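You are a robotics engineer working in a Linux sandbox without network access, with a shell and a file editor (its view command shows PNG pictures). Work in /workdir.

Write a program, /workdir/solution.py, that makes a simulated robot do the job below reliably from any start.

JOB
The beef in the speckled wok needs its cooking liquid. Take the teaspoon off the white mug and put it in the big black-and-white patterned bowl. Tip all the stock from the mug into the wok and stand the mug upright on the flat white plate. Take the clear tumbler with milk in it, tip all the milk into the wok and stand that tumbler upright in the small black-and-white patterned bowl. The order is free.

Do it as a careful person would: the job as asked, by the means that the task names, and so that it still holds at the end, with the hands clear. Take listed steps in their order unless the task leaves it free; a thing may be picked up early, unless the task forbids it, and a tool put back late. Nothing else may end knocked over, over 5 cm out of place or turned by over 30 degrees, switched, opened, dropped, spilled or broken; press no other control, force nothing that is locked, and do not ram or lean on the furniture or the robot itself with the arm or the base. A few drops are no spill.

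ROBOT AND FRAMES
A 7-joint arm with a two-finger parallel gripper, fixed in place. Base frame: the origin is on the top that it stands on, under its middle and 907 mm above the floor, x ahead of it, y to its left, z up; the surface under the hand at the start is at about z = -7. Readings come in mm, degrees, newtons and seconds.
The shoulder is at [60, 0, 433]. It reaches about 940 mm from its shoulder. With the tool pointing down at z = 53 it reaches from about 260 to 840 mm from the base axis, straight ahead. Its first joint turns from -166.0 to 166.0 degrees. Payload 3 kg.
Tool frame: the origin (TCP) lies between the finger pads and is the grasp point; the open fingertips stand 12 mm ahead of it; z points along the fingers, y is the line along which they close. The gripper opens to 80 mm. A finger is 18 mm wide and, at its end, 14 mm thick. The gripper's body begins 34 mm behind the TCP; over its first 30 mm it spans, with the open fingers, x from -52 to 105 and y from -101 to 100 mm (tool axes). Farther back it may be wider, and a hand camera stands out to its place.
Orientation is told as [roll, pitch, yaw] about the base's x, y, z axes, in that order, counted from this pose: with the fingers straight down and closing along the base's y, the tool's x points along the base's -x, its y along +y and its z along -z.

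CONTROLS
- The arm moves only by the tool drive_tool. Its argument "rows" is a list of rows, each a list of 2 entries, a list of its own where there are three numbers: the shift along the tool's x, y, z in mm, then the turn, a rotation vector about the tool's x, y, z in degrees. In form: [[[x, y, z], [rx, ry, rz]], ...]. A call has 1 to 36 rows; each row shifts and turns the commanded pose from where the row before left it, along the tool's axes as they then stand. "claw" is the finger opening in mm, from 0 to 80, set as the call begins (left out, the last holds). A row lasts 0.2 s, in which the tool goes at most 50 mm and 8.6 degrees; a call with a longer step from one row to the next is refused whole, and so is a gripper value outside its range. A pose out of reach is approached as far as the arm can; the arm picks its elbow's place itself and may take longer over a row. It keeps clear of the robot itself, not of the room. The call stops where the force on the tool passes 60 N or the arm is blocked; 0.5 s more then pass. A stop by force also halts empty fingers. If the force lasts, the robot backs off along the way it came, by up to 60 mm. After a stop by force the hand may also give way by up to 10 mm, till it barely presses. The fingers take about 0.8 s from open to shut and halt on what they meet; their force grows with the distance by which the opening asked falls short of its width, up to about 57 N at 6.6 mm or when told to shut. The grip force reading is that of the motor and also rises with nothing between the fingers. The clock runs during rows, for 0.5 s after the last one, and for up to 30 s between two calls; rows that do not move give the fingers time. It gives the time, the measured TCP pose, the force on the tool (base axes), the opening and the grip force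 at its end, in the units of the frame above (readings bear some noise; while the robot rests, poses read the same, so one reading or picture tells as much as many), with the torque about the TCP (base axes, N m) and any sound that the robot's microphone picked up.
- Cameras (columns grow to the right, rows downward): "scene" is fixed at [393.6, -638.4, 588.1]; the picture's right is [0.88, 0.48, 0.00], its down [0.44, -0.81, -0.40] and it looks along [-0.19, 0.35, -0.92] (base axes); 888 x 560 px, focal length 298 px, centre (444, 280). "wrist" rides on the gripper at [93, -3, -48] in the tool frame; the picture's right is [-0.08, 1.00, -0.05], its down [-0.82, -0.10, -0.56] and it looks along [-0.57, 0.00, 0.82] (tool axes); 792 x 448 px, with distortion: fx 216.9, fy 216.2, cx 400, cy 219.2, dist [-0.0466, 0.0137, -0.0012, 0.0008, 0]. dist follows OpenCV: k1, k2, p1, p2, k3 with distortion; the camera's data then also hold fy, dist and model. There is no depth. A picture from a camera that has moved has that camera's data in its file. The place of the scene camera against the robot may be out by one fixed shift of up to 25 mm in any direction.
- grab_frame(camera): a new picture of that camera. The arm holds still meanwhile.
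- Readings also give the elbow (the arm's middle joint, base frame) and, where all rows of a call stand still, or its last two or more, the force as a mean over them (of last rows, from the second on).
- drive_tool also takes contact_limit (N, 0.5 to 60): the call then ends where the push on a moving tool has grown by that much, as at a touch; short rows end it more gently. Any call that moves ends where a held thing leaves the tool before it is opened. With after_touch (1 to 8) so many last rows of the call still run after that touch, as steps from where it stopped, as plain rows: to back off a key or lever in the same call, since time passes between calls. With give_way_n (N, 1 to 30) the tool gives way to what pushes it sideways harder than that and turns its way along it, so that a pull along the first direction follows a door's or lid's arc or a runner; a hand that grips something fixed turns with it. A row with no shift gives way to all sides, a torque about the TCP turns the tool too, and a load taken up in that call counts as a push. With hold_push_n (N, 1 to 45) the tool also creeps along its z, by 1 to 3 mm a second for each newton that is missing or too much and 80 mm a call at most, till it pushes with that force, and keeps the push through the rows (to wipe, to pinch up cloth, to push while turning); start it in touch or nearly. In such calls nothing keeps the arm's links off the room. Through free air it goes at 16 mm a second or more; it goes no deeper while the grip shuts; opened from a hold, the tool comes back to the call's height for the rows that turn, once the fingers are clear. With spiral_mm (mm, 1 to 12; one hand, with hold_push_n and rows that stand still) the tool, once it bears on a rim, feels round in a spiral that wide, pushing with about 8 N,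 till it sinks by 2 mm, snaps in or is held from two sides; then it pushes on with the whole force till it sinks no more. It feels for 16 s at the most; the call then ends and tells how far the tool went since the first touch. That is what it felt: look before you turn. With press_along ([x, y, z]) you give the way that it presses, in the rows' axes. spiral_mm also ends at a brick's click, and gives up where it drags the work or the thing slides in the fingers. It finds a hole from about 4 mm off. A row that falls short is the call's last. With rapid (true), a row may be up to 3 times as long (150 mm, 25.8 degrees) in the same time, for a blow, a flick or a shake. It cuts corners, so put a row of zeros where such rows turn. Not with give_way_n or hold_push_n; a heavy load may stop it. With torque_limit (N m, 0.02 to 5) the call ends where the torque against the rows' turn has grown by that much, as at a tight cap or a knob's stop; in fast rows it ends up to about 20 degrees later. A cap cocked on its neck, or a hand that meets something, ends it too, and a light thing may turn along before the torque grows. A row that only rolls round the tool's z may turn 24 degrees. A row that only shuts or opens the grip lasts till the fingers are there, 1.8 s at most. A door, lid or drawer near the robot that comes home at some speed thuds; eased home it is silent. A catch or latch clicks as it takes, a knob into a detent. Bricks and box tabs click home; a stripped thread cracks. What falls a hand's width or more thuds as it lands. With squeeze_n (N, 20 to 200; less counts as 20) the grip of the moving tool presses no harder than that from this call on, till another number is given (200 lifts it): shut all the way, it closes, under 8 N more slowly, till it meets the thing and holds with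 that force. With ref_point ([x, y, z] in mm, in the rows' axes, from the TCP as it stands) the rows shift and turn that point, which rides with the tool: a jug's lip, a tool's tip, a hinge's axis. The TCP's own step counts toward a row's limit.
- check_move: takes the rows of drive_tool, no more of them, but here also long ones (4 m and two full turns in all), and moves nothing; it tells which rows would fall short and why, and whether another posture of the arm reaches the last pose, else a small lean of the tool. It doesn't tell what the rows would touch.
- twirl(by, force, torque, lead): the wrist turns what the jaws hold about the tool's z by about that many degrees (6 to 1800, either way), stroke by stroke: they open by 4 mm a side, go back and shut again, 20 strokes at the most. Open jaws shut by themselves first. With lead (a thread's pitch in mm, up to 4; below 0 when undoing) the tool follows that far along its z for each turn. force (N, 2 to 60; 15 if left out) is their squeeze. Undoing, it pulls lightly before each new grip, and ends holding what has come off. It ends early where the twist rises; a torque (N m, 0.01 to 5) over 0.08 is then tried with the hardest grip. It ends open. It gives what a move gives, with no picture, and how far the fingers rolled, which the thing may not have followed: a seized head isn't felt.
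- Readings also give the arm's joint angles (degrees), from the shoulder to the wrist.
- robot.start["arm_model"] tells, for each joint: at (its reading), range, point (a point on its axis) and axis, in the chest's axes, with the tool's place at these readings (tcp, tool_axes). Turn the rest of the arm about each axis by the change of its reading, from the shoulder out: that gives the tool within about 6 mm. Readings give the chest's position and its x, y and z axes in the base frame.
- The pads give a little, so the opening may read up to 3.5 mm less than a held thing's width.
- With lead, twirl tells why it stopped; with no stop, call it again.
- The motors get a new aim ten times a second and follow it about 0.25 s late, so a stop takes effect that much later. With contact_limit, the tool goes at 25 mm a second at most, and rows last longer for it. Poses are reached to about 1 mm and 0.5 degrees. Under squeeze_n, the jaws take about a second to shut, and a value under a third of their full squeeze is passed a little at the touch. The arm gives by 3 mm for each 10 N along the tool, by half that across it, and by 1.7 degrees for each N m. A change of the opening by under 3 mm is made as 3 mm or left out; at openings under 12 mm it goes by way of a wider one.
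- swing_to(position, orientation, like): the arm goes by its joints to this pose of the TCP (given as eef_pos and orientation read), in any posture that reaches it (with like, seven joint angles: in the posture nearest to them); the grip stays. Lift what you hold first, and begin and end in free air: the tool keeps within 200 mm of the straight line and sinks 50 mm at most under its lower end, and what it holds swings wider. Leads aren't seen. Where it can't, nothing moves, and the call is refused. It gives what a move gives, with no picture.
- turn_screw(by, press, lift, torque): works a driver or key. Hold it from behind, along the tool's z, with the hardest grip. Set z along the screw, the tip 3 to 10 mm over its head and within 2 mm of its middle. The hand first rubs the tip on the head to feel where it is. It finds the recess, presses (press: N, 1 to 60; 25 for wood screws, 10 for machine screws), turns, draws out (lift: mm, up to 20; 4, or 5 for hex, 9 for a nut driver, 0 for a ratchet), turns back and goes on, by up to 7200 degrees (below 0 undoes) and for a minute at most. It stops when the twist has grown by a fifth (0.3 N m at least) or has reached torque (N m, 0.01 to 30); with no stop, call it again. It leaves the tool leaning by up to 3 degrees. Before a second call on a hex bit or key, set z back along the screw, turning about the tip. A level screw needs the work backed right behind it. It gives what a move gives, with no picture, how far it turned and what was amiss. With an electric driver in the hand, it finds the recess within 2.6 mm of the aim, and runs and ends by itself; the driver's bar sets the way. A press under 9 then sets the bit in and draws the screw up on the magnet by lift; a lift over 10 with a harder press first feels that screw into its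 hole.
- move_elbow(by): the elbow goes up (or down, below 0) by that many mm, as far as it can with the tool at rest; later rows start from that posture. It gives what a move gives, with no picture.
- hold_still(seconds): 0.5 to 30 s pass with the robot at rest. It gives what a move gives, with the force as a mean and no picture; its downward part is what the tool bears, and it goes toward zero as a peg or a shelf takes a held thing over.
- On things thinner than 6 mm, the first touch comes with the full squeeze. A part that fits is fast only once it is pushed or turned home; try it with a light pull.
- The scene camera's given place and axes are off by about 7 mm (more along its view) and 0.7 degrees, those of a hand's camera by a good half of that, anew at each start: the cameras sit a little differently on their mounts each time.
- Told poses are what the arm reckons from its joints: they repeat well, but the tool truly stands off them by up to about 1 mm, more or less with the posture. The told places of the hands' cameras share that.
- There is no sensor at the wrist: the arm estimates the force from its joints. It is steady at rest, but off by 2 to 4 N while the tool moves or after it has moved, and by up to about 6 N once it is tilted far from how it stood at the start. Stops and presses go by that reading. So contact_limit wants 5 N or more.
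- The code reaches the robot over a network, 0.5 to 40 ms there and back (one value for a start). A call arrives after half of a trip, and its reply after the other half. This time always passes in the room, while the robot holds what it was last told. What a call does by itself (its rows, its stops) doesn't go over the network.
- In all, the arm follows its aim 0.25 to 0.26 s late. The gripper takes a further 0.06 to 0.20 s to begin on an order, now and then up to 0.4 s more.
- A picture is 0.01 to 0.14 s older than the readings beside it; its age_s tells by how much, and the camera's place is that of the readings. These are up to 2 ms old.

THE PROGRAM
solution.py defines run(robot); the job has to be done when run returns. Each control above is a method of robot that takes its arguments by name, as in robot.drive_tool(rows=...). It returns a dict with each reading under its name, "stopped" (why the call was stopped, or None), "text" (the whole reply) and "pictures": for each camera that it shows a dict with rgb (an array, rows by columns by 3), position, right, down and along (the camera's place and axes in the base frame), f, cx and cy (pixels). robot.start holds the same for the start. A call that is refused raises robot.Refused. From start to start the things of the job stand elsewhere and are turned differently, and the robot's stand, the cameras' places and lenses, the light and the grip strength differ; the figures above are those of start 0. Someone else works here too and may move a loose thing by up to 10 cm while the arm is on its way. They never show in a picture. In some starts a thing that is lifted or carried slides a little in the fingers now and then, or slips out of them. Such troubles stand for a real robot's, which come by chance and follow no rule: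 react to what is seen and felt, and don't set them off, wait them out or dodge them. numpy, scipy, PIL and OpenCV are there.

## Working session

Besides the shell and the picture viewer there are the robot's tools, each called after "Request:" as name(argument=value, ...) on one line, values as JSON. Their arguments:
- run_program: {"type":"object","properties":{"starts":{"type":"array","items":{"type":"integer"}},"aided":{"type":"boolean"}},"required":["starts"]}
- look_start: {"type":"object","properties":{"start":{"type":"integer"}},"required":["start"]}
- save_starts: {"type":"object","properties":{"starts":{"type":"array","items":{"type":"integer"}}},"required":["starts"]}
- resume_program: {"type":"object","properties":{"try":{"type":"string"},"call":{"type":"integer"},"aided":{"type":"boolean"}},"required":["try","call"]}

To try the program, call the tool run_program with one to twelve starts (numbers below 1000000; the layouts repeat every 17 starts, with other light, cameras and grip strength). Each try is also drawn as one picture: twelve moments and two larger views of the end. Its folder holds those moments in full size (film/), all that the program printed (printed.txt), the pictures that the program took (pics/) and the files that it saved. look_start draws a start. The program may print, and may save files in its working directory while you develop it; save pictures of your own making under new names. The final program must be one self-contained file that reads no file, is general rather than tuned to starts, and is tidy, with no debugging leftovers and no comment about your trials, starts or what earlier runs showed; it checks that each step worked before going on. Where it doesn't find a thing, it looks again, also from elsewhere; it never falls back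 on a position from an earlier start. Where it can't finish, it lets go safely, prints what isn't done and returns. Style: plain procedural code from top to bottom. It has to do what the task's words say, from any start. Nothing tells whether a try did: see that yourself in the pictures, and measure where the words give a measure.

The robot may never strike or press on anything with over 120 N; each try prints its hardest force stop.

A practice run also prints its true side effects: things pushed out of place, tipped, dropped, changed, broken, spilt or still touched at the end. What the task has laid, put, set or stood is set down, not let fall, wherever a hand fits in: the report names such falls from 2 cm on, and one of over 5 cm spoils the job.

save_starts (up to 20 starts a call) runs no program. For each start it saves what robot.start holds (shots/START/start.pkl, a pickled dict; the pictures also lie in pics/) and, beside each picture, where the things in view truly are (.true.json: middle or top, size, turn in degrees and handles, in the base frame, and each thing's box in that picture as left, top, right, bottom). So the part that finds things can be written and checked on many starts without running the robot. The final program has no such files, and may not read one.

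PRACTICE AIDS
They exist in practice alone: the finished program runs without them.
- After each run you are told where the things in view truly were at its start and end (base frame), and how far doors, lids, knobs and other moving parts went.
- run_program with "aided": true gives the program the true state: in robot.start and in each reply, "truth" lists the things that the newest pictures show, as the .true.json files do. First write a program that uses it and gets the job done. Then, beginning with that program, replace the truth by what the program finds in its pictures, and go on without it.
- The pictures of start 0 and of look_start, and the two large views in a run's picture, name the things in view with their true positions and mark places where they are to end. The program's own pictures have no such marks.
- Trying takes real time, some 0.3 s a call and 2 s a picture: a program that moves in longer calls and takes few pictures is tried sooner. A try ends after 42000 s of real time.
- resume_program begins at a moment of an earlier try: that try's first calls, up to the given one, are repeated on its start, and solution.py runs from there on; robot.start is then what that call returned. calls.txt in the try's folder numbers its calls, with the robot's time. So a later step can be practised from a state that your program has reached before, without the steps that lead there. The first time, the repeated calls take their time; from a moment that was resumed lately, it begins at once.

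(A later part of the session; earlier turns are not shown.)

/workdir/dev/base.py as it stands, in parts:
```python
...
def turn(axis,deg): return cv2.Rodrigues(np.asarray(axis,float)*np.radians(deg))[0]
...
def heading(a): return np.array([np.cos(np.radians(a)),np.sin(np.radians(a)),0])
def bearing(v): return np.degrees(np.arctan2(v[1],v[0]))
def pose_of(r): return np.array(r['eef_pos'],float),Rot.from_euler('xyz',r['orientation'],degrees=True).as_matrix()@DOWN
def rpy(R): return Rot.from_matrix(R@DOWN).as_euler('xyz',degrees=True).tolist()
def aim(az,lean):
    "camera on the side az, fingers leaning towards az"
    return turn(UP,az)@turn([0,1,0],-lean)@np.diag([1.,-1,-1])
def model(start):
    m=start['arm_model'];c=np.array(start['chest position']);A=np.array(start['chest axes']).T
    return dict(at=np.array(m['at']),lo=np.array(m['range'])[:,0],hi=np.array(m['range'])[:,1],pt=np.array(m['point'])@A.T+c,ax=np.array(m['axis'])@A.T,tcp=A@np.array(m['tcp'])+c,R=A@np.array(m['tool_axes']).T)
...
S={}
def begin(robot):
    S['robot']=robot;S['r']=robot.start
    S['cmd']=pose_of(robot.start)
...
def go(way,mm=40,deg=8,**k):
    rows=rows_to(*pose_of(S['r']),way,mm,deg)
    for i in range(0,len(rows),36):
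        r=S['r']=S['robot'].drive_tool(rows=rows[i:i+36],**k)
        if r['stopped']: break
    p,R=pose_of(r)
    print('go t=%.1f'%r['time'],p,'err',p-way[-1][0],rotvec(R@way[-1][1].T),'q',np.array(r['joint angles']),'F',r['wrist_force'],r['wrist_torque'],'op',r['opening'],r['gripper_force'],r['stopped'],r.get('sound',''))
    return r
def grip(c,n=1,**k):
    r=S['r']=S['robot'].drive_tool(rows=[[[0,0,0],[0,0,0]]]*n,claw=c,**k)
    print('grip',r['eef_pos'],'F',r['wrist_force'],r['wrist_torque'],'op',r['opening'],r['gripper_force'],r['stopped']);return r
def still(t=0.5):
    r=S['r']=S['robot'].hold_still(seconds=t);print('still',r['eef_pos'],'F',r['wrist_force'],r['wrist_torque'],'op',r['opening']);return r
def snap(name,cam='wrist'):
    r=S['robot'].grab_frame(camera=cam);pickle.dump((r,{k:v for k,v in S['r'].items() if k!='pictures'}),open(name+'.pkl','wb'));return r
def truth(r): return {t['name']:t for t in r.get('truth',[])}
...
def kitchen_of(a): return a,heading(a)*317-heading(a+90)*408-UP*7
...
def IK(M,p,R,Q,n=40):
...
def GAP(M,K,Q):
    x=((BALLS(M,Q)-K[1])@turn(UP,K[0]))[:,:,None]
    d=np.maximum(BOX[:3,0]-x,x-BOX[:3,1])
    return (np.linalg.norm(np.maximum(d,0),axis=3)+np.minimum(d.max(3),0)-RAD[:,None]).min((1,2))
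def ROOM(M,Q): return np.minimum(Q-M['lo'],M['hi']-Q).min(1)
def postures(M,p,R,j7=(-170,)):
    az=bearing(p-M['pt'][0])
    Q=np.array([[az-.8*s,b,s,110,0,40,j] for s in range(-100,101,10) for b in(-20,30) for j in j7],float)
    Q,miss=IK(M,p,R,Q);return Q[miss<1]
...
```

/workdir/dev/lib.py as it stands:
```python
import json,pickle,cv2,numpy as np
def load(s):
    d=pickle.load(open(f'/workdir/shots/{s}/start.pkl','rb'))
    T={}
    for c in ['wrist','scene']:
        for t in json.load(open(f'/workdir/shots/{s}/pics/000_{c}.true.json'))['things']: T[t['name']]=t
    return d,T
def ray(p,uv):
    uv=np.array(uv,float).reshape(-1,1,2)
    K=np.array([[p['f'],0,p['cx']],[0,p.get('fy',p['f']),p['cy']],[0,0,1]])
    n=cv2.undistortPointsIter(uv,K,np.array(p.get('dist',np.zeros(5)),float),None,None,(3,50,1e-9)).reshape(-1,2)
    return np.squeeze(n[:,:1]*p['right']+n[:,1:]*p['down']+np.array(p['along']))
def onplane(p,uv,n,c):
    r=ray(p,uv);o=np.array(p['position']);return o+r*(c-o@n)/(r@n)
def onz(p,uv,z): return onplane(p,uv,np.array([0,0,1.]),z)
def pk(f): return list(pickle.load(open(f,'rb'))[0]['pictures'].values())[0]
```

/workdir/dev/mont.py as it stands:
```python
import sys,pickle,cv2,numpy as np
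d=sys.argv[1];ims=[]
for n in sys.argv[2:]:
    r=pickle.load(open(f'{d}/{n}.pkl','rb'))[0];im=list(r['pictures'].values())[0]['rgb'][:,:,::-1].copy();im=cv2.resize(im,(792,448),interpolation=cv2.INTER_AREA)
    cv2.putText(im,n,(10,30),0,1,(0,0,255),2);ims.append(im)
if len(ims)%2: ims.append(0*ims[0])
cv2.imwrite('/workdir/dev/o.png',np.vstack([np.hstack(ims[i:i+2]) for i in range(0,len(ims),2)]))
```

```bash
cd /workdir; head -20 runs/004_start0/printed.txt
```

```text
sw [-10, 0, 0, 135, 0, 45, -10] -> [-15.0, -0.1, 4.9, 135.0, 0.0, 45.1, -10.1] 2.7 None
sw [30, 50, -60, 110, 60, 40, -40] -> [28.3, 47.7, -57.6, 110.3, 56.8, 38.2, -38.6] 2.5 None
  pred [ 28.3  47.7 -57.7 110.4  56.7  38.2 -38.6] diff [-0.   0.1  0.1 -0.2 -0.1  0.   0.2] [0.] None
  pred [ 21.9  40.1 -51.  112.   68.2  32.  -57.9] diff [-0.5 -0.6  0.7  0.2 -0.2 -0.5 -0.2] [0.] None
  pred [ 27.9  47.1 -57.  110.5  56.2  37.6 -38.5] diff [-0.2 -0.1  0.3 -0.1 -0.7 -0.3  0.7] [0.] None
  pred [ 42.1  63.8 -56.5 109.7  61.4   9.4 -25.1] diff [-0.3 -0.4  0.4  0.1  0.5  0.  -0.8] [0.2] None
  pred [ 27.4  46.8 -56.6 110.5  55.8  37.5 -38.1] diff [ 0.6  0.4 -0.4  0.   0.4  0.   0.2] [0.1] None
  pred [ 24.4  39.8 -44.3 125.5 106.1   3.1 -84.8] diff [ 1.2  0.5 -1.4  0.2  0.7  1.1 -0.6] [0.] None
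  pred [ 27.   45.8 -55.6 110.9  54.8  36.3 -37.8] diff [-0.6 -0.1  0.5 -0.2 -0.8 -0.   0.6] [0.2] None
elbow [35.3, 59.7, -68.7, 108.9, 71.3, 48.4, -44.2] [339.0, 104.1, 566.9] [649.3, -289.7, 242.5] 21.3
sw [30, 50, -60, 110, 100, 20, -100] -> [29.8, 49.7, -59.5, 110.0, 100.2, 19.3, -100.5] 2.0 None
  pred [  29.8   49.6  -59.5  110.   100.2   19.4 -100.6] diff [-0.   0.1  0.  -0.  -0.1  0.   0.2] [0.] None
  pred [  26.7   36.7  -54.1  115.3  110.2   38.3 -104. ] diff [-0.8 -0.6  1.  -0.2 -0.8 -0.4  0.4] [0.1] None
  pred [  29.2   48.8  -58.7  110.    99.1   18.7 -100. ] diff [ 0.1 -0.  -0.3  0.   0.4  0.6 -0.5] [0.1] None
  pred [  34.6   71.2  -67.   100.   145.    17.8 -131.8] diff [-0.4 -0.4  0.5 -0.7  0.1 -0.8 -0.6] [0.2] None
  pred [  27.2   46.8  -56.   109.7   98.    16.7 -101. ] diff [-0.9 -1.1  1.2  0.1 -0.6 -0.8 -0.1] [0.2] None
  pred [  22.7   37.9  -57.6  116.5   87.1   31.  -103. ] diff [-0.4 -0.6  0.5  0.2 -0.3 -0.4 -0.5] [0.] None
  pred [  25.9   45.1  -54.2  109.9   97.4   15.5 -102.1] diff [-0.4 -0.1  0.6 -0.2 -1.3 -0.6  1.4] [0.] None
elbow [36.1, 60.4, -69.8, 110.9, 105.0, 30.1, -96.2] [339.1, 108.1, 564.0] [664.2, -340.0, 297.6] 36.0
sw [30, 60, -60, 90, -40, 30, 20] -> [29.8, 59.7, -59.6, 89.8, -40.7, 30.5, 20.4] 4.1 None
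```

```bash
cd /workdir/dev && cat > study.py <<'E'
from lib import *
from base import *
import itertools,sys,time
KK=json.load(open('kitchen.json'))
def H(p=(0,0,0),R=np.eye(3)):
    T=np.eye(4);T[:3,:3]=R;T[:3,3]=p;return T
def follow(M,K,Q,W,cyl):
    "W: N x k x 4 x 4"
    gap=np.full(len(Q),1e3);room=gap.copy();miss=0*gap;low=gap.copy();jerk=0*gap
    for k in range(1,W.shape[1]):
        a,b=W[:,k-1],W[:,k];w=Rot.from_matrix(b[:,:3,:3]@a[:,:3,:3].transpose(0,2,1)).as_rotvec();d=b[:,:3,3]-a[:,:3,3]
        n=int(max(np.linalg.norm(w,axis=1).max()/.25,np.linalg.norm(d,axis=1).max()/50))+1
        for i in range(1,n+1):
            Q2,m=IK(M,a[:,:3,3]+d*i/n,Rot.from_rotvec(w*i/n).as_matrix()@a[:,:3,:3],Q,3);jerk=np.maximum(jerk,np.abs(Q2-Q).max(1));Q=Q2
            miss=np.maximum(miss,m);gap=np.minimum(gap,GAP(M,K,Q));room=np.minimum(room,ROOM(M,Q))
    return Q,gap,room,miss,jerk
def scene(s):
    d,T=load(s);M=model(d);K=kitchen_of(KK[str(s)][0]);z=T['mug']['foot_top_z'][0]
    c=lambda n:np.array([*T[n]['centre'][:2],z])
    return M,K,dict(mug=c('teaspoon'),tum=c('tumbler'),plate=c('side plate'),small=c('cereal bowl'),big=c('serving bowl'),wok=c('speckled wok')-90.5*heading(T['speckled wok']['yaw']),yaw=T['mug']['yaw'])
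if __name__=='__main__':
  cup,dest=sys.argv[1:3];res={}
  for s in (0,1,7,8,10,12,13):
    M,K,O=scene(s);sh=M['pt'][0];Ws=[];Qs=[];keys=[]
    for cam,al,sd,dpsi in itertools.product((0,1),(20,35),(1,-1),(-30,0,30)):
        G=H([0,sd*37,-12],aim(0,al)@turn(UP,0 if cam else 180));psi=bearing(O[cup]-sh)+dpsi
        C0=H(O[cup]+UP*93,turn(UP,psi));g=H(UP*60)@C0@G
        Q=postures(M,g[:3,3],g[:3,:3],(-180,) if cam else (0,))[::2]
        for de,phi in itertools.product((0,40),(70,100,130,-170,-140)):
            de*=-sd;lip=heading(de)*39;y=K[0]+phi-de
            W=[H(UP*60)@C0,H(UP*120)@C0]
            for th,z,f in((0,215,.6),(55,180,.8),(110,140,1)):
                W.append(H(O['wok']+UP*z,turn(UP,psi+(y-psi)*f)@turn(heading(de+90),th))@H(-lip))
            W=np.array(W)@G
            for q in Q: Ws.append(W);Qs.append(q);keys.append((cam,al,sd,dpsi,abs(de),phi))
    Q,gap,room,miss,jerk=follow(M,K,np.array(Qs),np.array(Ws),[])
    sc=np.minimum(gap/3,room)-100*(miss>3)
    for k,v,q0,q in zip(keys,sc,Qs,Q):
        if v>res.setdefault(k,{}).get(s,(-999,))[0]: res[k][s]=(v,q0,q)
  L=sorted(res,key=lambda k:-min(v[0] for v in res[k].values())+100*(7-len(res[k])))
  for k in L[:14]+[k for k in L if k[0]][:3]+[k for k in L if k[5]<0][:3]: print(k,[int(v[0]) for v in res[k].values()],*[x.round().astype(int) for x in res[k][10][1:]])
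E
time python3 study.py tum small; python3 study.py mug plate
```

```text
(0, 35, 1, 0, 0, -170) [14, 11, 17, 10, 9, 8, 9] [ 31  45   4 119  18 -20 -14] [ 12  49 -31 110 116  85  33]
(1, 35, 1, 0, 0, -170) [14, 8, 17, 8, 9, 8, 9] [  31   45    4  119   18  -20 -194] [  12   49  -31  110  116   85 -147]
(1, 35, 1, -30, 0, -170) [14, 13, 22, 7, 10, 8, 9] [  69   54  -33  113   28   -4 -153] [   7   47  -25  110  113   81 -148]
(0, 35, 1, -30, 0, -170) [14, 13, 22, 7, 10, 8, 9] [ 69  54 -33 113  28  -4  27] [  7  47 -25 110 113  81  32]
(0, 20, -1, 0, 40, -170) [13, 11, 21, 9, 8, 7, 8] [ 48  44 -19 110  57  13 -46] [  7  53 -30 112 112 111  63]
(0, 20, 1, 0, 0, -170) [12, 11, 21, 9, 8, 7, 8] [ 59  46 -23 110  57  13 -38] [  2  53 -23 107 120  97  28]
(1, 20, 1, -30, 0, -170) [14, 10, 23, 6, 7, 8, 9] [  65   50  -31  107   35   15 -164] [  -3   52  -17  107  116   93 -154]
(0, 20, 1, -30, 0, -170) [14, 10, 23, 6, 7, 8, 9] [ 65  50 -31 107  35  15  16] [ -3  52 -17 107 116  93  26]
(0, 20, -1, 0, 0, 70) [12, 6, 15, 5, 8, 6, 7] [ -9  48  30 109 -67  17  43] [   2   58   21   97 -108  101  -31]
(0, 35, 1, 0, 40, 70) [6, 6, 12, 5, 6, 6, 7] [ 40  45 -11 120 -13 -20  20] [-11  58  38  97 -94 115 -66]
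(1, 35, -1, -30, 40, -170) [10, 9, 19, 9, 6, 5, 6] [  61   49  -37  122  -17  -13 -118] [  -1   46  -20  108   93   96 -115]
(0, 35, -1, -30, 40, -170) [10, 9, 19, 9, 6, 5, 6] [ 60  48 -30 123  10 -13  35] [  9  50 -31 108  99 103  66]
(0, 35, 1, 30, 0, -170) [14, 4, 22, 9, 5, 8, 9] [ -3  48  28 122 -19 -13 -26] [ 10  48 -29 110 115  83  32]
(0, 20, -1, 30, 0, 70) [10, 9, 19, 4, 6, 5, 6] [ -1  47  24 109 -18  13 -28] [ 19  55   0  96 -94  88 -29]
(1, 35, 1, 0, 0, -170) [14, 8, 17, 8, 9, 8, 9] [  31   45    4  119   18  -20 -194] [  12   49  -31  110  116   85 -147]
(1, 35, 1, -30, 0, -170) [14, 13, 22, 7, 10, 8, 9] [  69   54  -33  113   28   -4 -153] [   7   47  -25  110  113   81 -148]
(1, 20, 1, -30, 0, -170) [14, 10, 23, 6, 7, 8, 9] [  65   50  -31  107   35   15 -164] [  -3   52  -17  107  116   93 -154]
(0, 35, 1, 0, 0, -170) [14, 11, 17, 10, 9, 8, 9] [ 31  45   4 119  18 -20 -14] [ 12  49 -31 110 116  85  33]
(1, 35, 1, 0, 0, -170) [14, 8, 17, 8, 9, 8, 9] [  31   45    4  119   18  -20 -194] [  12   49  -31  110  116   85 -147]
(1, 35, 1, -30, 0, -170) [14, 13, 22, 7, 10, 8, 9] [  69   54  -33  113   28   -4 -153] [   7   47  -25  110  113   81 -148]
(0, 35, 1, 0, 40, 70) [12, 12, 22, 11, 10, 9, 11] [ 24  53  -2 100  11  -8  -6] [ -3  54  27  97 -86 108 -66]
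(0, 35, 1, 30, 0, -170) [14, 13, 23, 10, 10, 8, 9] [ -7  55  28 103   6  -2 -48] [ 10  48 -29 110 115  83  32]
(0, 20, -1, 0, 40, -170) [13, 12, 22, 9, 9, 8, 9] [ 40  57 -29  90  54  25 -36] [  8  53 -30 112 112 111  63]
(0, 35, 1, -30, 40, 70) [9, 21, 23, 13, 14, 18, 8] [ 33  56 -18  90 -40  11  78] [-11  58  38  97 -94 115 -66]
(0, 20, 1, 0, 0, -170) [13, 11, 22, 10, 9, 7, 9] [ 52  61 -36  89  61  28 -32] [  5  54 -26 107 122  98  29]
(1, 20, 1, -30, 0, -170) [14, 10, 22, 7, 7, 8, 9] [  48   62  -34   84   33   28 -160] [  -4   52  -17  107  115   93 -154]
(0, 20, 1, -30, 0, -170) [14, 10, 23, 7, 7, 8, 9] [ 48  62 -34  84  33  28  20] [ -4  52 -17 107 115  93  26]
(1, 35, 1, -30, 0, -170) [14, 13, 21, 7, 10, 8, 9] [  49   61  -32   92   10    7 -138] [  -3   45  -14  109  108   75 -150]
(0, 35, 1, -30, 0, -170) [14, 13, 21, 7, 10, 8, 9] [ 47  61 -31  93   4   6  46] [ -7  44 -10 109 106  72  29]
(1, 35, 1, 0, 0, -170) [14, 12, 20, 7, 10, 8, 9] [  23   53   -4  100   -6   -8 -170] [  -3   45  -15  109  108   75 -150]
(0, 35, 1, 0, 0, -170) [14, 13, 22, 7, 10, 8, 9] [ 23  53  -4 100  -6  -8  10] [ -3  45 -15 109 108  75  30]
(0, 20, -1, -30, 0, 70) [12, 11, 21, 10, 8, 7, 8] [ 10  49   4  95 -35  21  56] [  10   56   11   96 -101   95  -30]
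(0, 20, -1, -30, 0, 100) [12, 11, 21, 6, 8, 6, 7] [ 17  49  -3  96 -23  18  49] [   9   45    8  117 -129   83  -17]
(0, 20, -1, 0, 0, 70) [12, 11, 21, 8, 8, 6, 7] [  6  52   7  93 -13  16   5] [ 20  55  -1  96 -93  87 -29]
(1, 20, 1, -30, 0, -170) [14, 10, 22, 7, 7, 8, 9] [  48   62  -34   84   33   28 -160] [  -4   52  -17  107  115   93 -154]
(1, 35, 1, -30, 0, -170) [14, 13, 21, 7, 10, 8, 9] [  49   61  -32   92   10    7 -138] [  -3   45  -14  109  108   75 -150]
(1, 35, 1, 0, 0, -170) [14, 12, 20, 7, 10, 8, 9] [  23   53   -4  100   -6   -8 -170] [  -3   45  -15  109  108   75 -150]
(0, 35, 1, 30, 0, -170) [14, 13, 23, 10, 10, 8, 9] [ -7  55  28 103   6  -2 -48] [ 10  48 -29 110 115  83  32]
(0, 20, -1, 0, 40, -170) [13, 12, 22, 9, 9, 8, 9] [ 40  57 -29  90  54  25 -36] [  8  53 -30 112 112 111  63]
(0, 20, 1, 0, 0, -170) [13, 11, 22, 10, 9, 7, 9] [ 52  61 -36  89  61  28 -32] [  5  54 -26 107 122  98  29]
real	0m21.074s
user	0m20.486s
sys	0m0.696s
```

```bash
cd /workdir/dev && python3 - <<'E'
s=open('study.py').read()
i=s.index('def H(');j=s.index('def scene(')
open('base.py','a').write(s[i:j]+'''
def PR(T): return T[:3,3],T[:3,:3]
def goT(W,**k): return go([PR(T) for T in W],**k)
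def tell(r,n):
    t=truth(r).get(n);print('   truth',t and {k:v for k,v in t.items() if k not in('size','box')})
def swing_best(M,K,W,j7):
    Q=postures(M,*PR(W[0]),j7);Qe,gap,room,miss,jerk=follow(M,K,Q,np.tile(W,(len(Q),1,1,1)),[])
    q0=np.array(S['r']['joint angles']);g=np.min([GAP(M,K,q0+(Q-q0)*t) for t in np.linspace(.1,1,10)],0)
    i=(np.minimum(np.minimum(gap,g)/3,room)-100*(miss>3)-.01*np.abs(Q-q0).sum(1)).argmax();print('plan',Q[i],Qe[i],gap[i],g[i],room[i],miss[i],jerk[i])
    r=S['r']=S['robot'].swing_to(position=W[0][:3,3].tolist(),orientation=rpy(W[0][:3,:3]),like=Q[i].tolist());print('  ->',r['joint angles'],r['time'],r['stopped'])
''')
E
cat > e4.py <<'E'
def run(robot):
    begin(robot);M=model(robot.start);T=truth(robot.start);K=kitchen_of(-45);sh=M['pt'][0]
    c=lambda n:np.array([*T[n]['centre'][:2],-7.])
    wok=c('speckled wok')-90.5*heading(T['speckled wok']['yaw'])+heading(45)*30+heading(-45)*25
    sd=1;G=H([0,sd*37.5,-13],turn([1,0,0],-4*sd)@aim(0,25)@turn(UP,180));psi=bearing(c('tumbler')-sh)-20
    C0=H(c('tumbler')+UP*92,turn(UP,psi));y=K[0]-170;lip=heading(0)*39
    pour=lambda th,z,f=1:H(wok+UP*z,turn(UP,psi+(y-psi)*f)@turn(heading(90),th))@H(-lip)@G
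    W=np.array([H(UP*70)@C0@G,H(UP*120)@C0@G,pour(0,215,.6),pour(55,180,.8),pour(110,135)])
    swing_best(M,K,W,(0,));grip(30);snap('b0');still()
    goT([C0@G],mm=15);snap('b1')
    grip(0,3);tell(snap('b2'),'tumbler');still()
    goT([W[1]],mm=15);tell(snap('b3'),'tumbler');still()
    goT(W[2:4],mm=25,deg=6);tell(snap('b4'),'tumbler');snap('s4','scene')
    for th,z,f in((70,160,.87),(78,150,.9),(86,140,.95),(95,135,1),(110,135,1)):
        goT([pour(th,z,f)],mm=10,deg=3);tell(snap(f'p{th}'),'tumbler');snap(f's{th}','scene');still(2);snap(f'q{th}')
    goT([W[3],W[2]],mm=30)
    psi2=bearing(c('cereal bowl')-sh)-50
    C1=H(c('cereal bowl')+UP*92,turn(UP,psi2))
    goT([W[1],H(UP*80)@C1@G],mm=30);tell(snap('c0'),'tumbler')
    goT([H(UP*30)@C1@G],mm=20);still()
    goT([H(UP*0)@C1@G],mm=2,contact_limit=6);tell(snap('c1'),'tumbler');still()
    grip(24,2);tell(snap('c2'),'tumbler')
    goT([H(UP*70)@H(*pose_of(S['r']))],mm=20);tell(snap('c3'),'tumbler')
E
cat base.py e4.py > ../solution.py
```

```text
(no output)
```

Request:
run_program(starts=[0], aided=true)

```text
start 0: the program ran to its end; ended at 54 s after 52 calls; force stops 0; side effects: none; picture: runs/005_start0/film.png
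truly, at the start (base frame, mm): teaspoon middle [276.0, -766.0, 94.0], turned 115.0 degrees; serving bowl middle [655.0, -615.0, 35.0], turned 143.0 degrees; mug middle [268.0, -750.0, 40.0], turned 115.0 degrees; speckled wok middle [33.0, -566.0, 51.0], turned 72.0 degrees; side plate middle [460.0, -744.0, 3.0], turned 126.0 degrees; tumbler middle [344.0, -621.0, 39.0], turned 131.0 degrees; cereal bowl middle [389.0, -397.0, 22.0], turned 136.0 degrees
truly, at the end (base frame, mm): teaspoon middle [276.0, -766.0, 94.0], turned 115.0 degrees; serving bowl middle [655.0, -615.0, 35.0], turned 143.0 degrees; mug middle [268.0, -750.0, 40.0], turned 115.0 degrees; speckled wok middle [33.0, -566.0, 51.0], turned 72.0 degrees; side plate middle [460.0, -744.0, 3.0], turned 126.0 degrees; tumbler middle [390.0, -398.0, 51.0], turned 118.0 degrees; cereal bowl middle [390.0, -398.0, 22.0], turned 136.0 degrees; left zone key middle [104.0, -463.0, -2.0], slid to -0.0 (shut 0.0, open 2.0); minus key middle [36.0, -396.0, -2.0], slid to -0.0 (shut 0.0, open 2.0); beef chunk middle [82.0, -623.0, 17.0], turned 123.0 degrees; beef chunk middle [48.0, -585.0, 16.0], turned 134.0 degrees; beef chunk middle [102.0, -683.0, 26.0], turned 52.0 degrees; beef chunk middle [82.0, -659.0, 17.0], turned 117.0 degrees
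truly, parts that move: left zone key slides from 0 (shut) to 2 (open) mm: -0 at the start, -0 to -0 on the way, -0 at the end; minus key slides from 0 (shut) to 2 (open) mm: -0 at the start, -0 to -0 on the way, -0 at the end; plus key slides from 0 (shut) to 2 (open) mm: -0 at the start, -0 to -0 on the way, -0 at the end
88.7, 170.7] F [-2.1, -0.6, -4.4] [0.23, -0.28, 0.21] op 5.1
go t=31.2 [  30.1 -684.6  167.9] err [-0.1  0.1 -0.1] [ 0.1 -0.2  0.1] q [-86.1  51.6 -23.1  98.3 104.5  77.4  37.3] F [-1.9, -0.4, -2.6] [0.23, -0.2, 0.3] op 5.1 56.9 None 
   truth {'name': 'tumbler', 'centre': [78.0, -673.0, 170.0], 'yaw': 62.0, 'tilt': 96, 'foot_top_z': [110.0, 230.0]}
still [30.0, -684.6, 167.9] F [-1.8, -0.4, -2.7] [0.21, -0.22, 0.3] op 4.8
go t=35.3 [  21.6 -678.9  168.9] err [ 0.1 -0.3 -0.2] [-0.2  0.2  0. ] q [-93.6  55.7 -18.5  96.5 109.5  90.   30.6] F [-2.2, -0.9, -4.5] [0.09, -0.34, 0.39] op 4.8 56.9 None 
   truth {'name': 'tumbler', 'centre': [68.0, -667.0, 179.0], 'yaw': 78.0, 'tilt': 110, 'foot_top_z': [111.0, 247.0]}
still [21.5, -678.8, 169.0] F [-2.0, -1.1, -4.6] [0.12, -0.31, 0.4] op 4.8
go t=41.6 [  91.7 -673.   195.1] err [-0.4  0.1  0.1] [-0.1 -0.1  0.1] q [-33.9  63.2 -58.6  96.7  34.2  48.1  64.3] F [-1.0, 0.9, -0.1] [-0.24, -0.21, 0.02] op 4.8 57.1 None 
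go t=45.8 [ 426.6 -404.8  153.4] err [ 0.7 -1.1  1.4] [-0.  -0.5 -0.2] q [ 12.2  46.1 -48.4 131.2  35.3  13.3  40.6] F [-3.3, -0.5, -2.4] [-0.02, -0.23, 0.22] op 4.8 56.4 None 
   truth {'name': 'tumbler', 'centre': [390.0, -399.0, 120.0], 'yaw': 118.0, 'tilt': 1, 'foot_top_z': [73.0, 166.0]}
go t=46.9 [ 426.7 -404.   102.4] err [ 0.8 -0.3  0.4] [0.1 0.1 0.3] q [  5.9  51.4 -40.7 127.8  37.4   9.1  40.2] F [0.2, 0.6, -1.9] [-0.02, 0.11, 0.13] op 4.8 57.0 None 
still [426.4, -403.9, 102.5] F [0.1, 0.5, -2.1] [-0.02, 0.11, 0.14] op 4.8
go t=50.7 [ 426.3 -404.2   84.2] err [ 0.4 -0.5 12.2] [-0.1  0.6 -0.3] q [  4.7  54.  -39.1 126.2  38.    8.4  41.1] F [-0.9, 0.5, -1.7] [-0.2, 0.07, 0.08] op 4.8 57.0 stopped in row 12: the force on the tool changed by as much as was asked; the commanded pose now lies on the row's line, as far along as the tool got 
   truth {'name': 'tumbler', 'centre': [390.0, -398.0, 51.0], 'yaw': 118.0, 'tilt': 1, 'foot_top_z': [5.0, 98.0]}
still [426.4, -404.0, 84.2] F [-0.9, 0.5, -1.6] [-0.21, 0.08, 0.07] op 4.8
grip [426.4, -404.0, 84.2] F [-0.3, 1.0, -2.0] [-0.15, 0.14, 0.1] op 24.0 0.1 None
   truth {'name': 'tumbler', 'centre': [390.0, -398.0, 51.0], 'yaw': 118.0, 'tilt': 1, 'foot_top_z': [5.0, 98.0]}
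go t=54.2 [ 425.9 -402.8  154. ] err [-0.5  1.2 -0.2] [0. 0. 0.] q [ 12.8  46.1 -48.9 131.3  34.5  14.1  41.2] F [-1.2, 0.1, 0.1] [-0.02, -0.01, 0.12] op 24.0 0.1 None 
   truth {'name': 'tumbler', 'centre': [390.0, -398.0, 51.0], 'yaw': 118.0, 'tilt': 1, 'foot_top_z': [5.0, 98.0]}
```

```bash
cd /workdir; head -24 runs/005_start0/printed.txt; python3 dev/mont.py runs/005_start0 b0 b3 p70 p78 p86 q95 s78 c3
```

```text
plan [-28.6  53.  -31.9 104.   32.4  11.6   8.4] [-93.8  55.7 -18.3  96.6 109.5  90.   30.8] 65.7712434607952 31.090456004379064 34.06153922124966 0.04987432862623719 9.821964366244933
  -> [-29.2, 52.6, -31.3, 104.0, 31.2, 11.6, 9.1] 3.1 None
grip [381.3, -617.9, 141.7] F [-2.4, 0.7, -1.2] [-0.14, -0.11, 0.2] op 29.7 0.1 None
still [381.4, -617.9, 141.8] F [-2.3, 0.8, -1.2] [-0.15, -0.12, 0.22] op 29.7
go t=6.7 [ 381.2 -618.9   72.5] err [-0.2 -0.9  0.5] [-0.4  0.1  0.1] q [-33.   61.6 -26.8  98.4  32.4   6.8   9.8] F [-0.8, 0.7, -2.2] [-0.21, 0.06, 0.1] op 29.7 0.1 None 
grip [381.1, -618.8, 72.2] F [-1.9, 0.3, -1.8] [-0.14, -0.13, 0.24] op 5.1 56.8 None
   truth {'name': 'tumbler', 'centre': [345.0, -623.0, 39.0], 'yaw': 134.0, 'tilt': 0, 'foot_top_z': [-7.0, 85.0]}
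still [381.1, -618.8, 72.1] F [-1.8, 0.4, -1.8] [-0.13, -0.13, 0.23] op 5.1
go t=11.4 [ 381.9 -617.9  192.7] err [0.5 0.1 0.7] [0.  0.1 0. ] q [-25.7  47.1 -35.7 106.8  28.5  15.3  10.3] F [-1.8, 0.9, -1.6] [-0.11, -0.09, 0.08] op 5.1 57.3 None 
   truth {'name': 'tumbler', 'centre': [345.0, -621.0, 159.0], 'yaw': 134.0, 'tilt': 1, 'foot_top_z': [113.0, 206.0]}
still [382.2, -618.0, 192.5] F [-1.9, 0.9, -1.6] [-0.09, -0.09, 0.09] op 5.1
go t=17.9 [  70.3 -690.9  196.9] err [-0.3 -0.1 -0.6] [0.3 0.2 0.2] q [-67.   52.  -37.8  86.8  65.3  70.2  56.4] F [-1.0, -0.4, -4.8] [0.12, -0.26, 0.06] op 5.1 57.0 None 
   truth {'name': 'tumbler', 'centre': [102.0, -659.0, 177.0], 'yaw': 46.0, 'tilt': 55, 'foot_top_z': [105.0, 249.0]}
go t=19.7 [  56.9 -692.4  186.1] err [ 0.4 -0.3  0.9] [-0.2 -0.2 -0.5] q [-73.8  51.5 -33.1  90.4  80.4  71.9  50.8] F [-1.4, -1.8, -2.9] [0.31, -0.32, 0.2] op 5.1 57.4 None 
   truth {'name': 'tumbler', 'centre': [98.0, -667.0, 174.0], 'yaw': 49.0, 'tilt': 71, 'foot_top_z': [106.0, 242.0]}
still [56.4, -692.5, 185.9] F [-0.1, -1.6, -4.2] [0.25, -0.27, 0.16] op 5.1
go t=23.4 [  49.6 -690.8  177.3] err [ 0.4  0.3 -1.1] [-0.2 -0.2 -0. ] q [-78.2  52.1 -29.8  91.6  87.1  74.1  46.6] F [-1.6, 1.0, -2.9] [0.12, -0.17, 0.08] op 5.1 57.1 None 
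   truth {'name': 'tumbler', 'centre': [93.0, -669.0, 170.0], 'yaw': 55.0, 'tilt': 79, 'foot_top_z': [106.0, 233.0]}
still [49.4, -690.8, 178.2] F [-1.9, 0.1, -2.9] [0.14, -0.2, 0.08] op 5.1
go t=27.3 [  39.5 -688.6  171.1] err [-0.3  0.4  0.1] [0.1 0.2 0.3] q [-81.9  51.8 -26.7  94.7  95.1  74.9  42.7] F [-2.2, -0.1, -4.5] [0.16, -0.28, 0.17] op 5.1 56.6 None 
   truth {'name': 'tumbler', 'centre': [86.0, -672.0, 168.0], 'yaw': 57.0, 'tilt': 86, 'foot_top_z': [109.0, 226.0]}
still [39.6, -688.7, 170.7] F [-2.1, -0.6, -4.4] [0.23, -0.28, 0.21] op 5.1
go t=31.2 [  30.1 -684.6  167.9] err [-0.1  0.1 -0.1] [ 0.1 -0.2  0.1] q [-86.1  51.6 -23.1  98.3 104.5  77.4  37.3] F [-1.9, -0.4, -2.6] [0.23, -0.2, 0.3] op 5.1 56.9 None 
   truth {'name': 'tumbler', 'centre': [78.0, -673.0, 170.0], 'yaw': 62.0, 'tilt': 96, 'foot_top_z': [110.0, 230.0]}
```

View /workdir/dev/o.png

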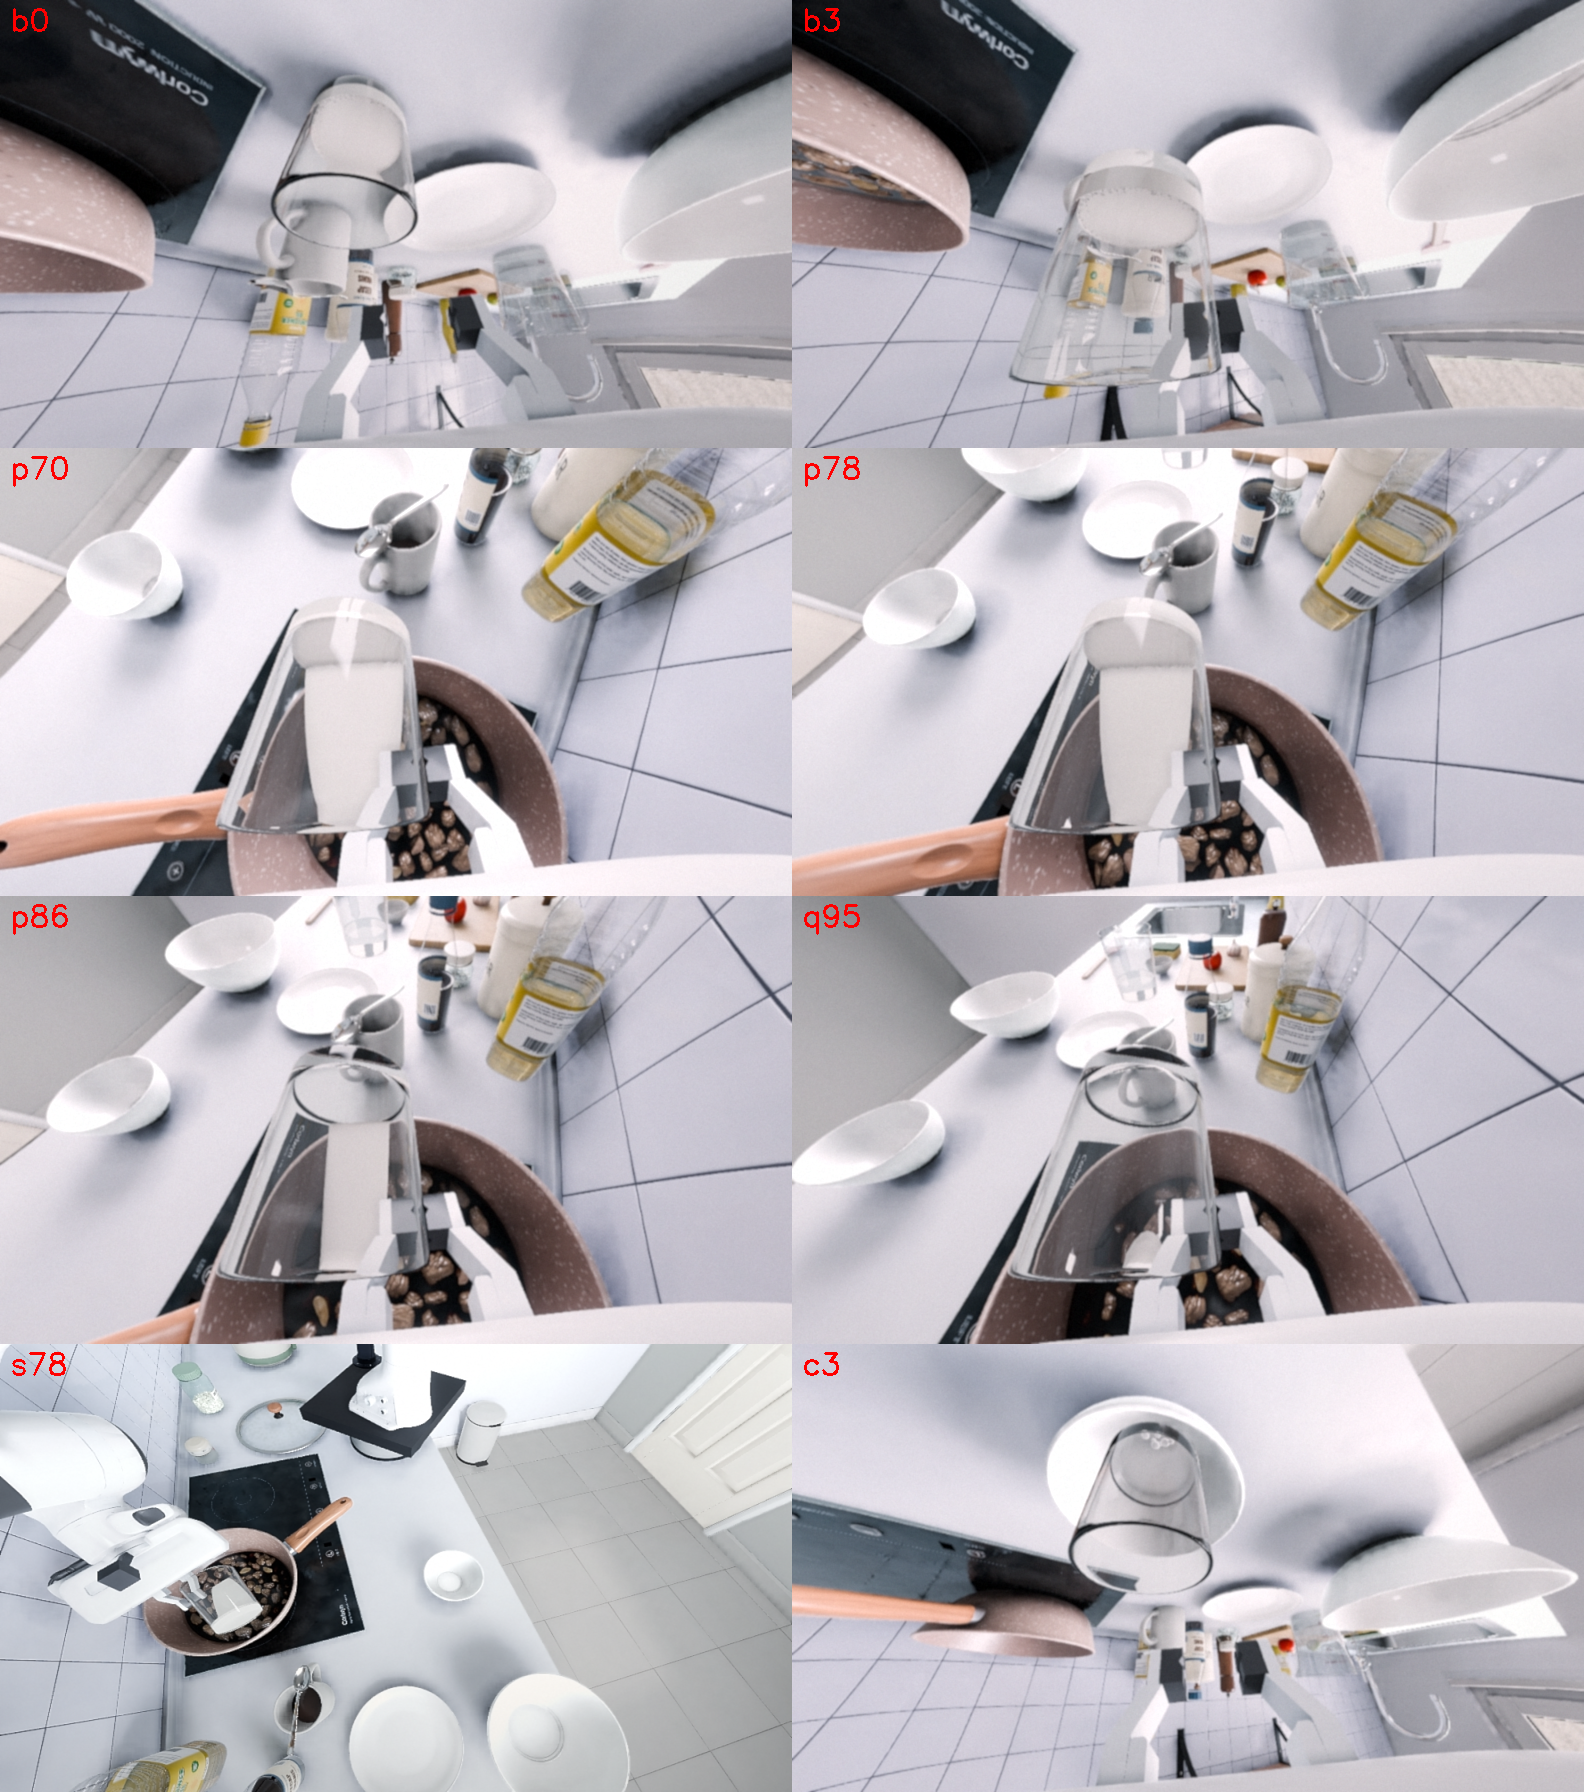

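```bash
cd /workdir; cat > dev/zoom.py <<'E'
import sys,pickle,cv2,numpy as np
d=sys.argv[1];ims=[]
for a in sys.argv[2:]:
    n,x,y,h=a.split(',');x,y,h=int(x),int(y),int(h);k=200/h
    if n.endswith('png'): im=cv2.imread(f'{d}/{n}')
    else: r=pickle.load(open(f'{d}/{n}.pkl','rb'))[0];im=list(r['pictures'].values())[0]['rgb'][:,:,::-1].copy()
    im=cv2.warpAffine(im,np.array([[k,0,200-k*x],[0,k,200-k*y]]),(400,400),flags=cv2.INTER_CUBIC)
    cv2.putText(im,n[-16:],(10,30),0,.7,(0,0,255),2);ims.append(im)
c=min(4,len(ims))
while len(ims)%c: ims.append(0*ims[0])
cv2.imwrite('/workdir/dev/o.png',np.vstack([np.hstack(ims[i:i+c]) for i in range(0,len(ims),c)]))
E
python3 dev/zoom.py runs/005_start0 q78,350,300,130 q86,350,300,130 p95,350,340,80 q95,350,340,80 p110,350,340,80 q110,350,340,80 c0,340,200,80 c3,360,120,70
```

```text
(no output)
```

View /workdir/dev/o.png

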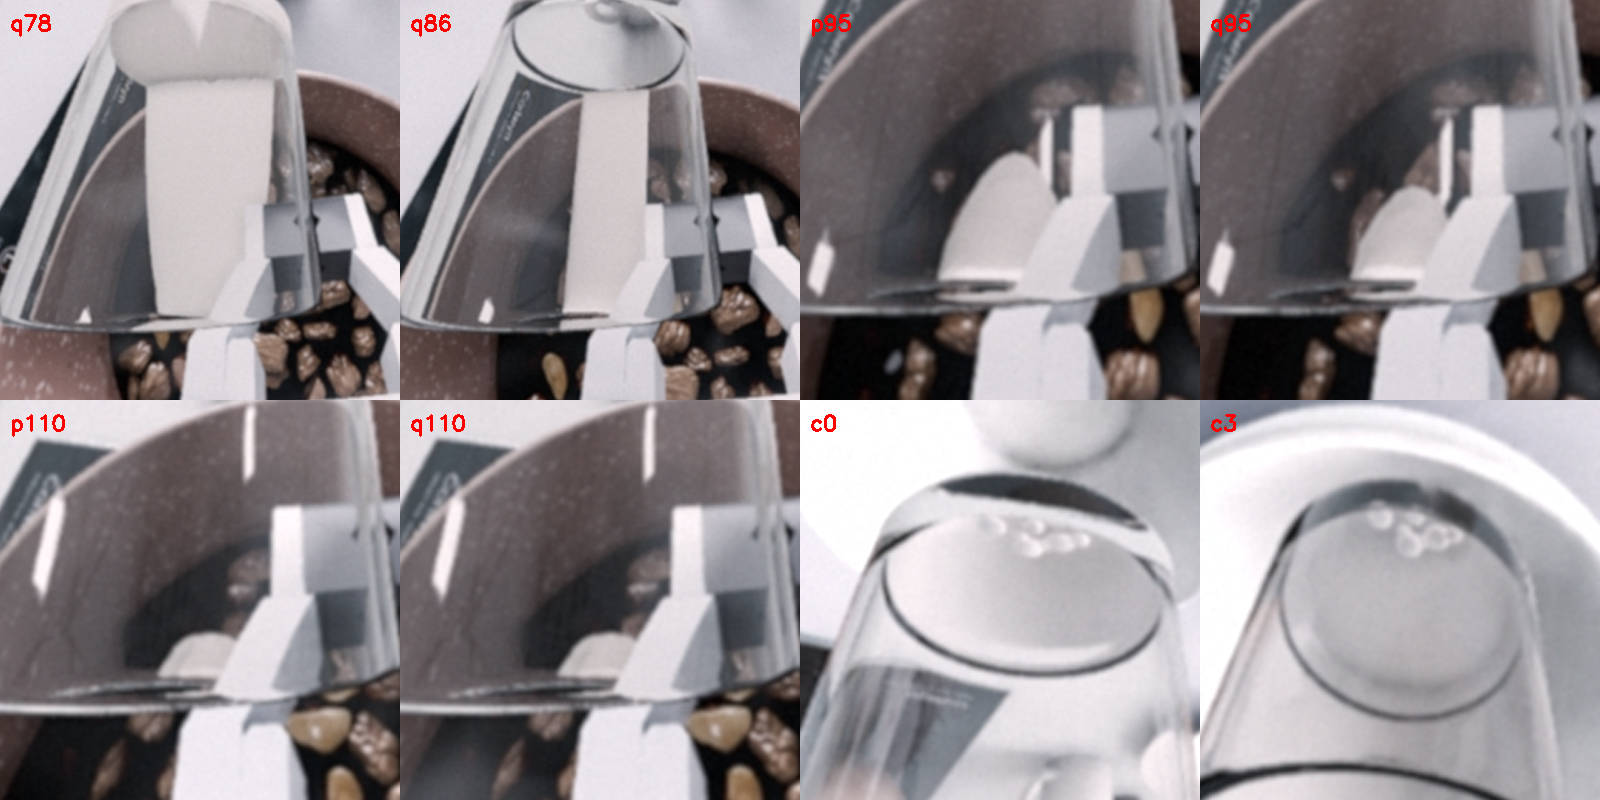

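```bash
cd /workdir/dev && sed -n 36,42p ../runs/005_start0/calls.txt; cat > e5.py <<'E'
def run(robot):
    begin(robot)
    wok=np.array([33,-566,-7.])-90.5*heading(72)+heading(45)*30+heading(-45)*25
    G=H([0,37.5,-13],turn([1,0,0],-4)@aim(0,25)@turn(UP,180));lip=heading(0)*39
    pour=lambda th,z:H(wok+UP*z,turn(UP,-215)@turn(heading(90),th))@H(-lip)@G
    still(5);snap('r110')
    for th,z in((118,145),(126,165),(134,185)):
        goT([pour(th,z)],mm=10,deg=3);still(2);snap(f'r{th}')
    goT([pour(110,150),pour(55,200),pour(30,220)]);snap('rend')
E
cat base.py e5.py > ../solution.py
```

```text
36 35.3 s drive_tool
37 35.3 s grab_frame
38 35.4 s grab_frame
39 37.9 s hold_still
40 37.9 s grab_frame
41 41.6 s drive_tool
42 45.8 s drive_tool
```

Request:
resume_program(try="005_start0", call=39, aided=true)

```text
start 0: the program ran to its end; ended at 58 s after 13 calls; force stops 0; side effects: glass is still touched; picture: runs/006_start0/film.png
truly, at the start (base frame, mm): teaspoon middle [276.0, -766.0, 94.0], turned 115.0 degrees; serving bowl middle [655.0, -615.0, 35.0], turned 143.0 degrees; mug middle [268.0, -750.0, 40.0], turned 115.0 degrees; speckled wok middle [33.0, -566.0, 51.0], turned 72.0 degrees; side plate middle [460.0, -744.0, 3.0], turned 126.0 degrees; tumbler middle [344.0, -621.0, 39.0], turned 131.0 degrees; cereal bowl middle [389.0, -397.0, 22.0], turned 136.0 degrees
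truly, at the end (base frame, mm): teaspoon middle [276.0, -766.0, 94.0], turned 115.0 degrees; serving bowl middle [655.0, -615.0, 35.0], turned 143.0 degrees; mug middle [268.0, -750.0, 40.0], turned 115.0 degrees; speckled wok middle [33.0, -566.0, 51.0], turned 72.0 degrees; side plate middle [460.0, -744.0, 3.0], turned 126.0 degrees; tumbler middle [90.0, -682.0, 192.0], turned 8.0 degrees; cereal bowl middle [389.0, -397.0, 22.0], turned 136.0 degrees; beef chunk middle [18.0, -719.0, 32.0], turned -22.0 degrees; shallot slice middle [63.0, -687.0, 26.0], turned 145.0 degrees; beef chunk middle [78.0, -716.0, 27.0], turned 23.0 degrees; shallot slice middle [69.0, -672.0, 25.0], turned -179.0 degrees; garlic slice middle [16.0, -709.0, 26.0], turned -178.0 degrees; beef chunk middle [43.0, -745.0, 25.0], turned 16.0 degrees; beef chunk middle [102.0, -683.0, 26.0], turned 52.0 degrees; beef chunk middle [53.0, -734.0, 18.0], turned -170.0 degrees; beef chunk middle [58.0, -707.0, 17.0], turned 104.0 degrees
still [21.2, -678.8, 169.0] F [-1.9, -1.1, -4.6] [0.12, -0.32, 0.39] op 4.8
go t=44.6 [  16.4 -675.7  179. ] err [-0.4 -0.4  0.5] [ 0.  -0.1 -0.1] q [-97.4  57.5 -16.   95.6 111.4  96.9  28.9] F [-2.8, -1.4, -6.0] [0.1, -0.42, 0.3] op 4.8 57.4 None 
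still [16.7, -675.7, 178.9] F [-2.8, -1.3, -6.0] [0.09, -0.42, 0.29] op 4.8
go t=48.2 [  12.  -671.6  197.1] err [-0.3  0.5 -0.1] [-0.2 -0.1 -0.1] q [-100.6   58.5  -13.6   95.   112.9  103.5   27.5] F [-2.2, -0.3, -4.5] [0.29, -0.23, 0.19] op 4.8 57.1 None 
still [11.9, -671.6, 196.8] F [-2.2, -0.4, -4.5] [0.3, -0.23, 0.19] op 4.8
go t=52.0 [   8.1 -669.5  215.3] err [ 0.2 -0.4  0.2] [ 0.3 -0.2  0.1] q [-103.6   59.8  -11.    93.9  114.3  109.5   27.5] F [-2.1, -1.8, -5.0] [0.2, -0.3, 0.26] op 4.8 56.9 None 
still [8.3, -669.4, 215.2] F [-2.2, -2.0, -5.0] [0.2, -0.3, 0.27] op 4.8
go t=58.0 [  55.5 -702.7  221.1] err [ 0.1 -0.3 -0.1] [-0.2 -0.  -0. ] q [-55.9  53.6 -47.2  86.6  49.7  61.9  95.7] F [-1.2, 2.3, -1.9] [-0.18, -0.16, -0.01] op 4.8 57.2 None
```

```bash
cd /workdir; python3 dev/zoom.py $(ls -d runs/006*) r110,350,340,80 r118,350,340,80 r126,350,340,80 r134,350,340,80
```

```text
(no output)
```

View /workdir/dev/o.png

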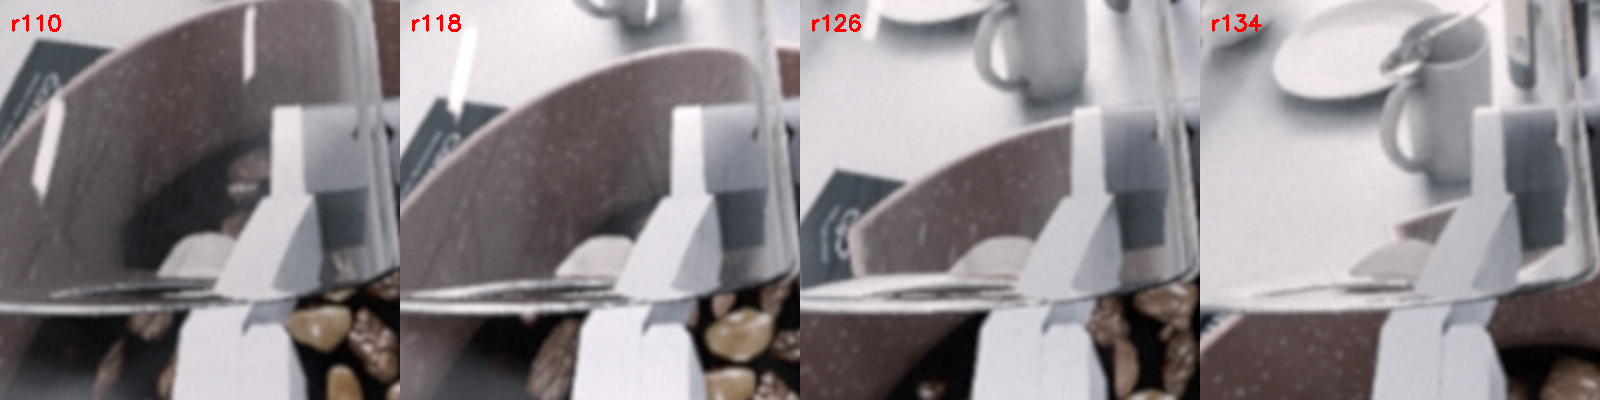

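```bash
cd /workdir/dev && cat > e5.py <<'E'
def run(robot):
    begin(robot)
    wok=np.array([33,-566,-7.])-90.5*heading(72)+heading(45)*30+heading(-45)*25
    G=H([0,37.5,-13],turn([1,0,0],-4)@aim(0,25)@turn(UP,180));lip=heading(0)*39
    pour=lambda th,z:H(wok+UP*z,turn(UP,-215)@turn(heading(90),th))@H(-lip)@G
    goT([pour(120,145)],mm=10,deg=5)
    Z=[[0,0,0],[0,0,0]]
    for name,d in(('a',heading(-215)*12),('b',heading(-125)*20),('c',heading(-215)*25),('d',UP*40)):
        p,R=pose_of(S['r']);v=R.T@d
        r=S['r']=robot.drive_tool(rows=[[v.tolist(),[0,0,0]],[(-v).tolist(),[0,0,0]]]*3,rapid=True);print(r['time'],r['stopped']);snap('r'+name)
    goT([pour(55,200),pour(20,220)]);snap('rend')
E
cat base.py e5.py > ../solution.py; python3 zoom.py ../runs/006_start0 rend,340,220,100; cp o.png o1.png
```

```text
(no output)
```

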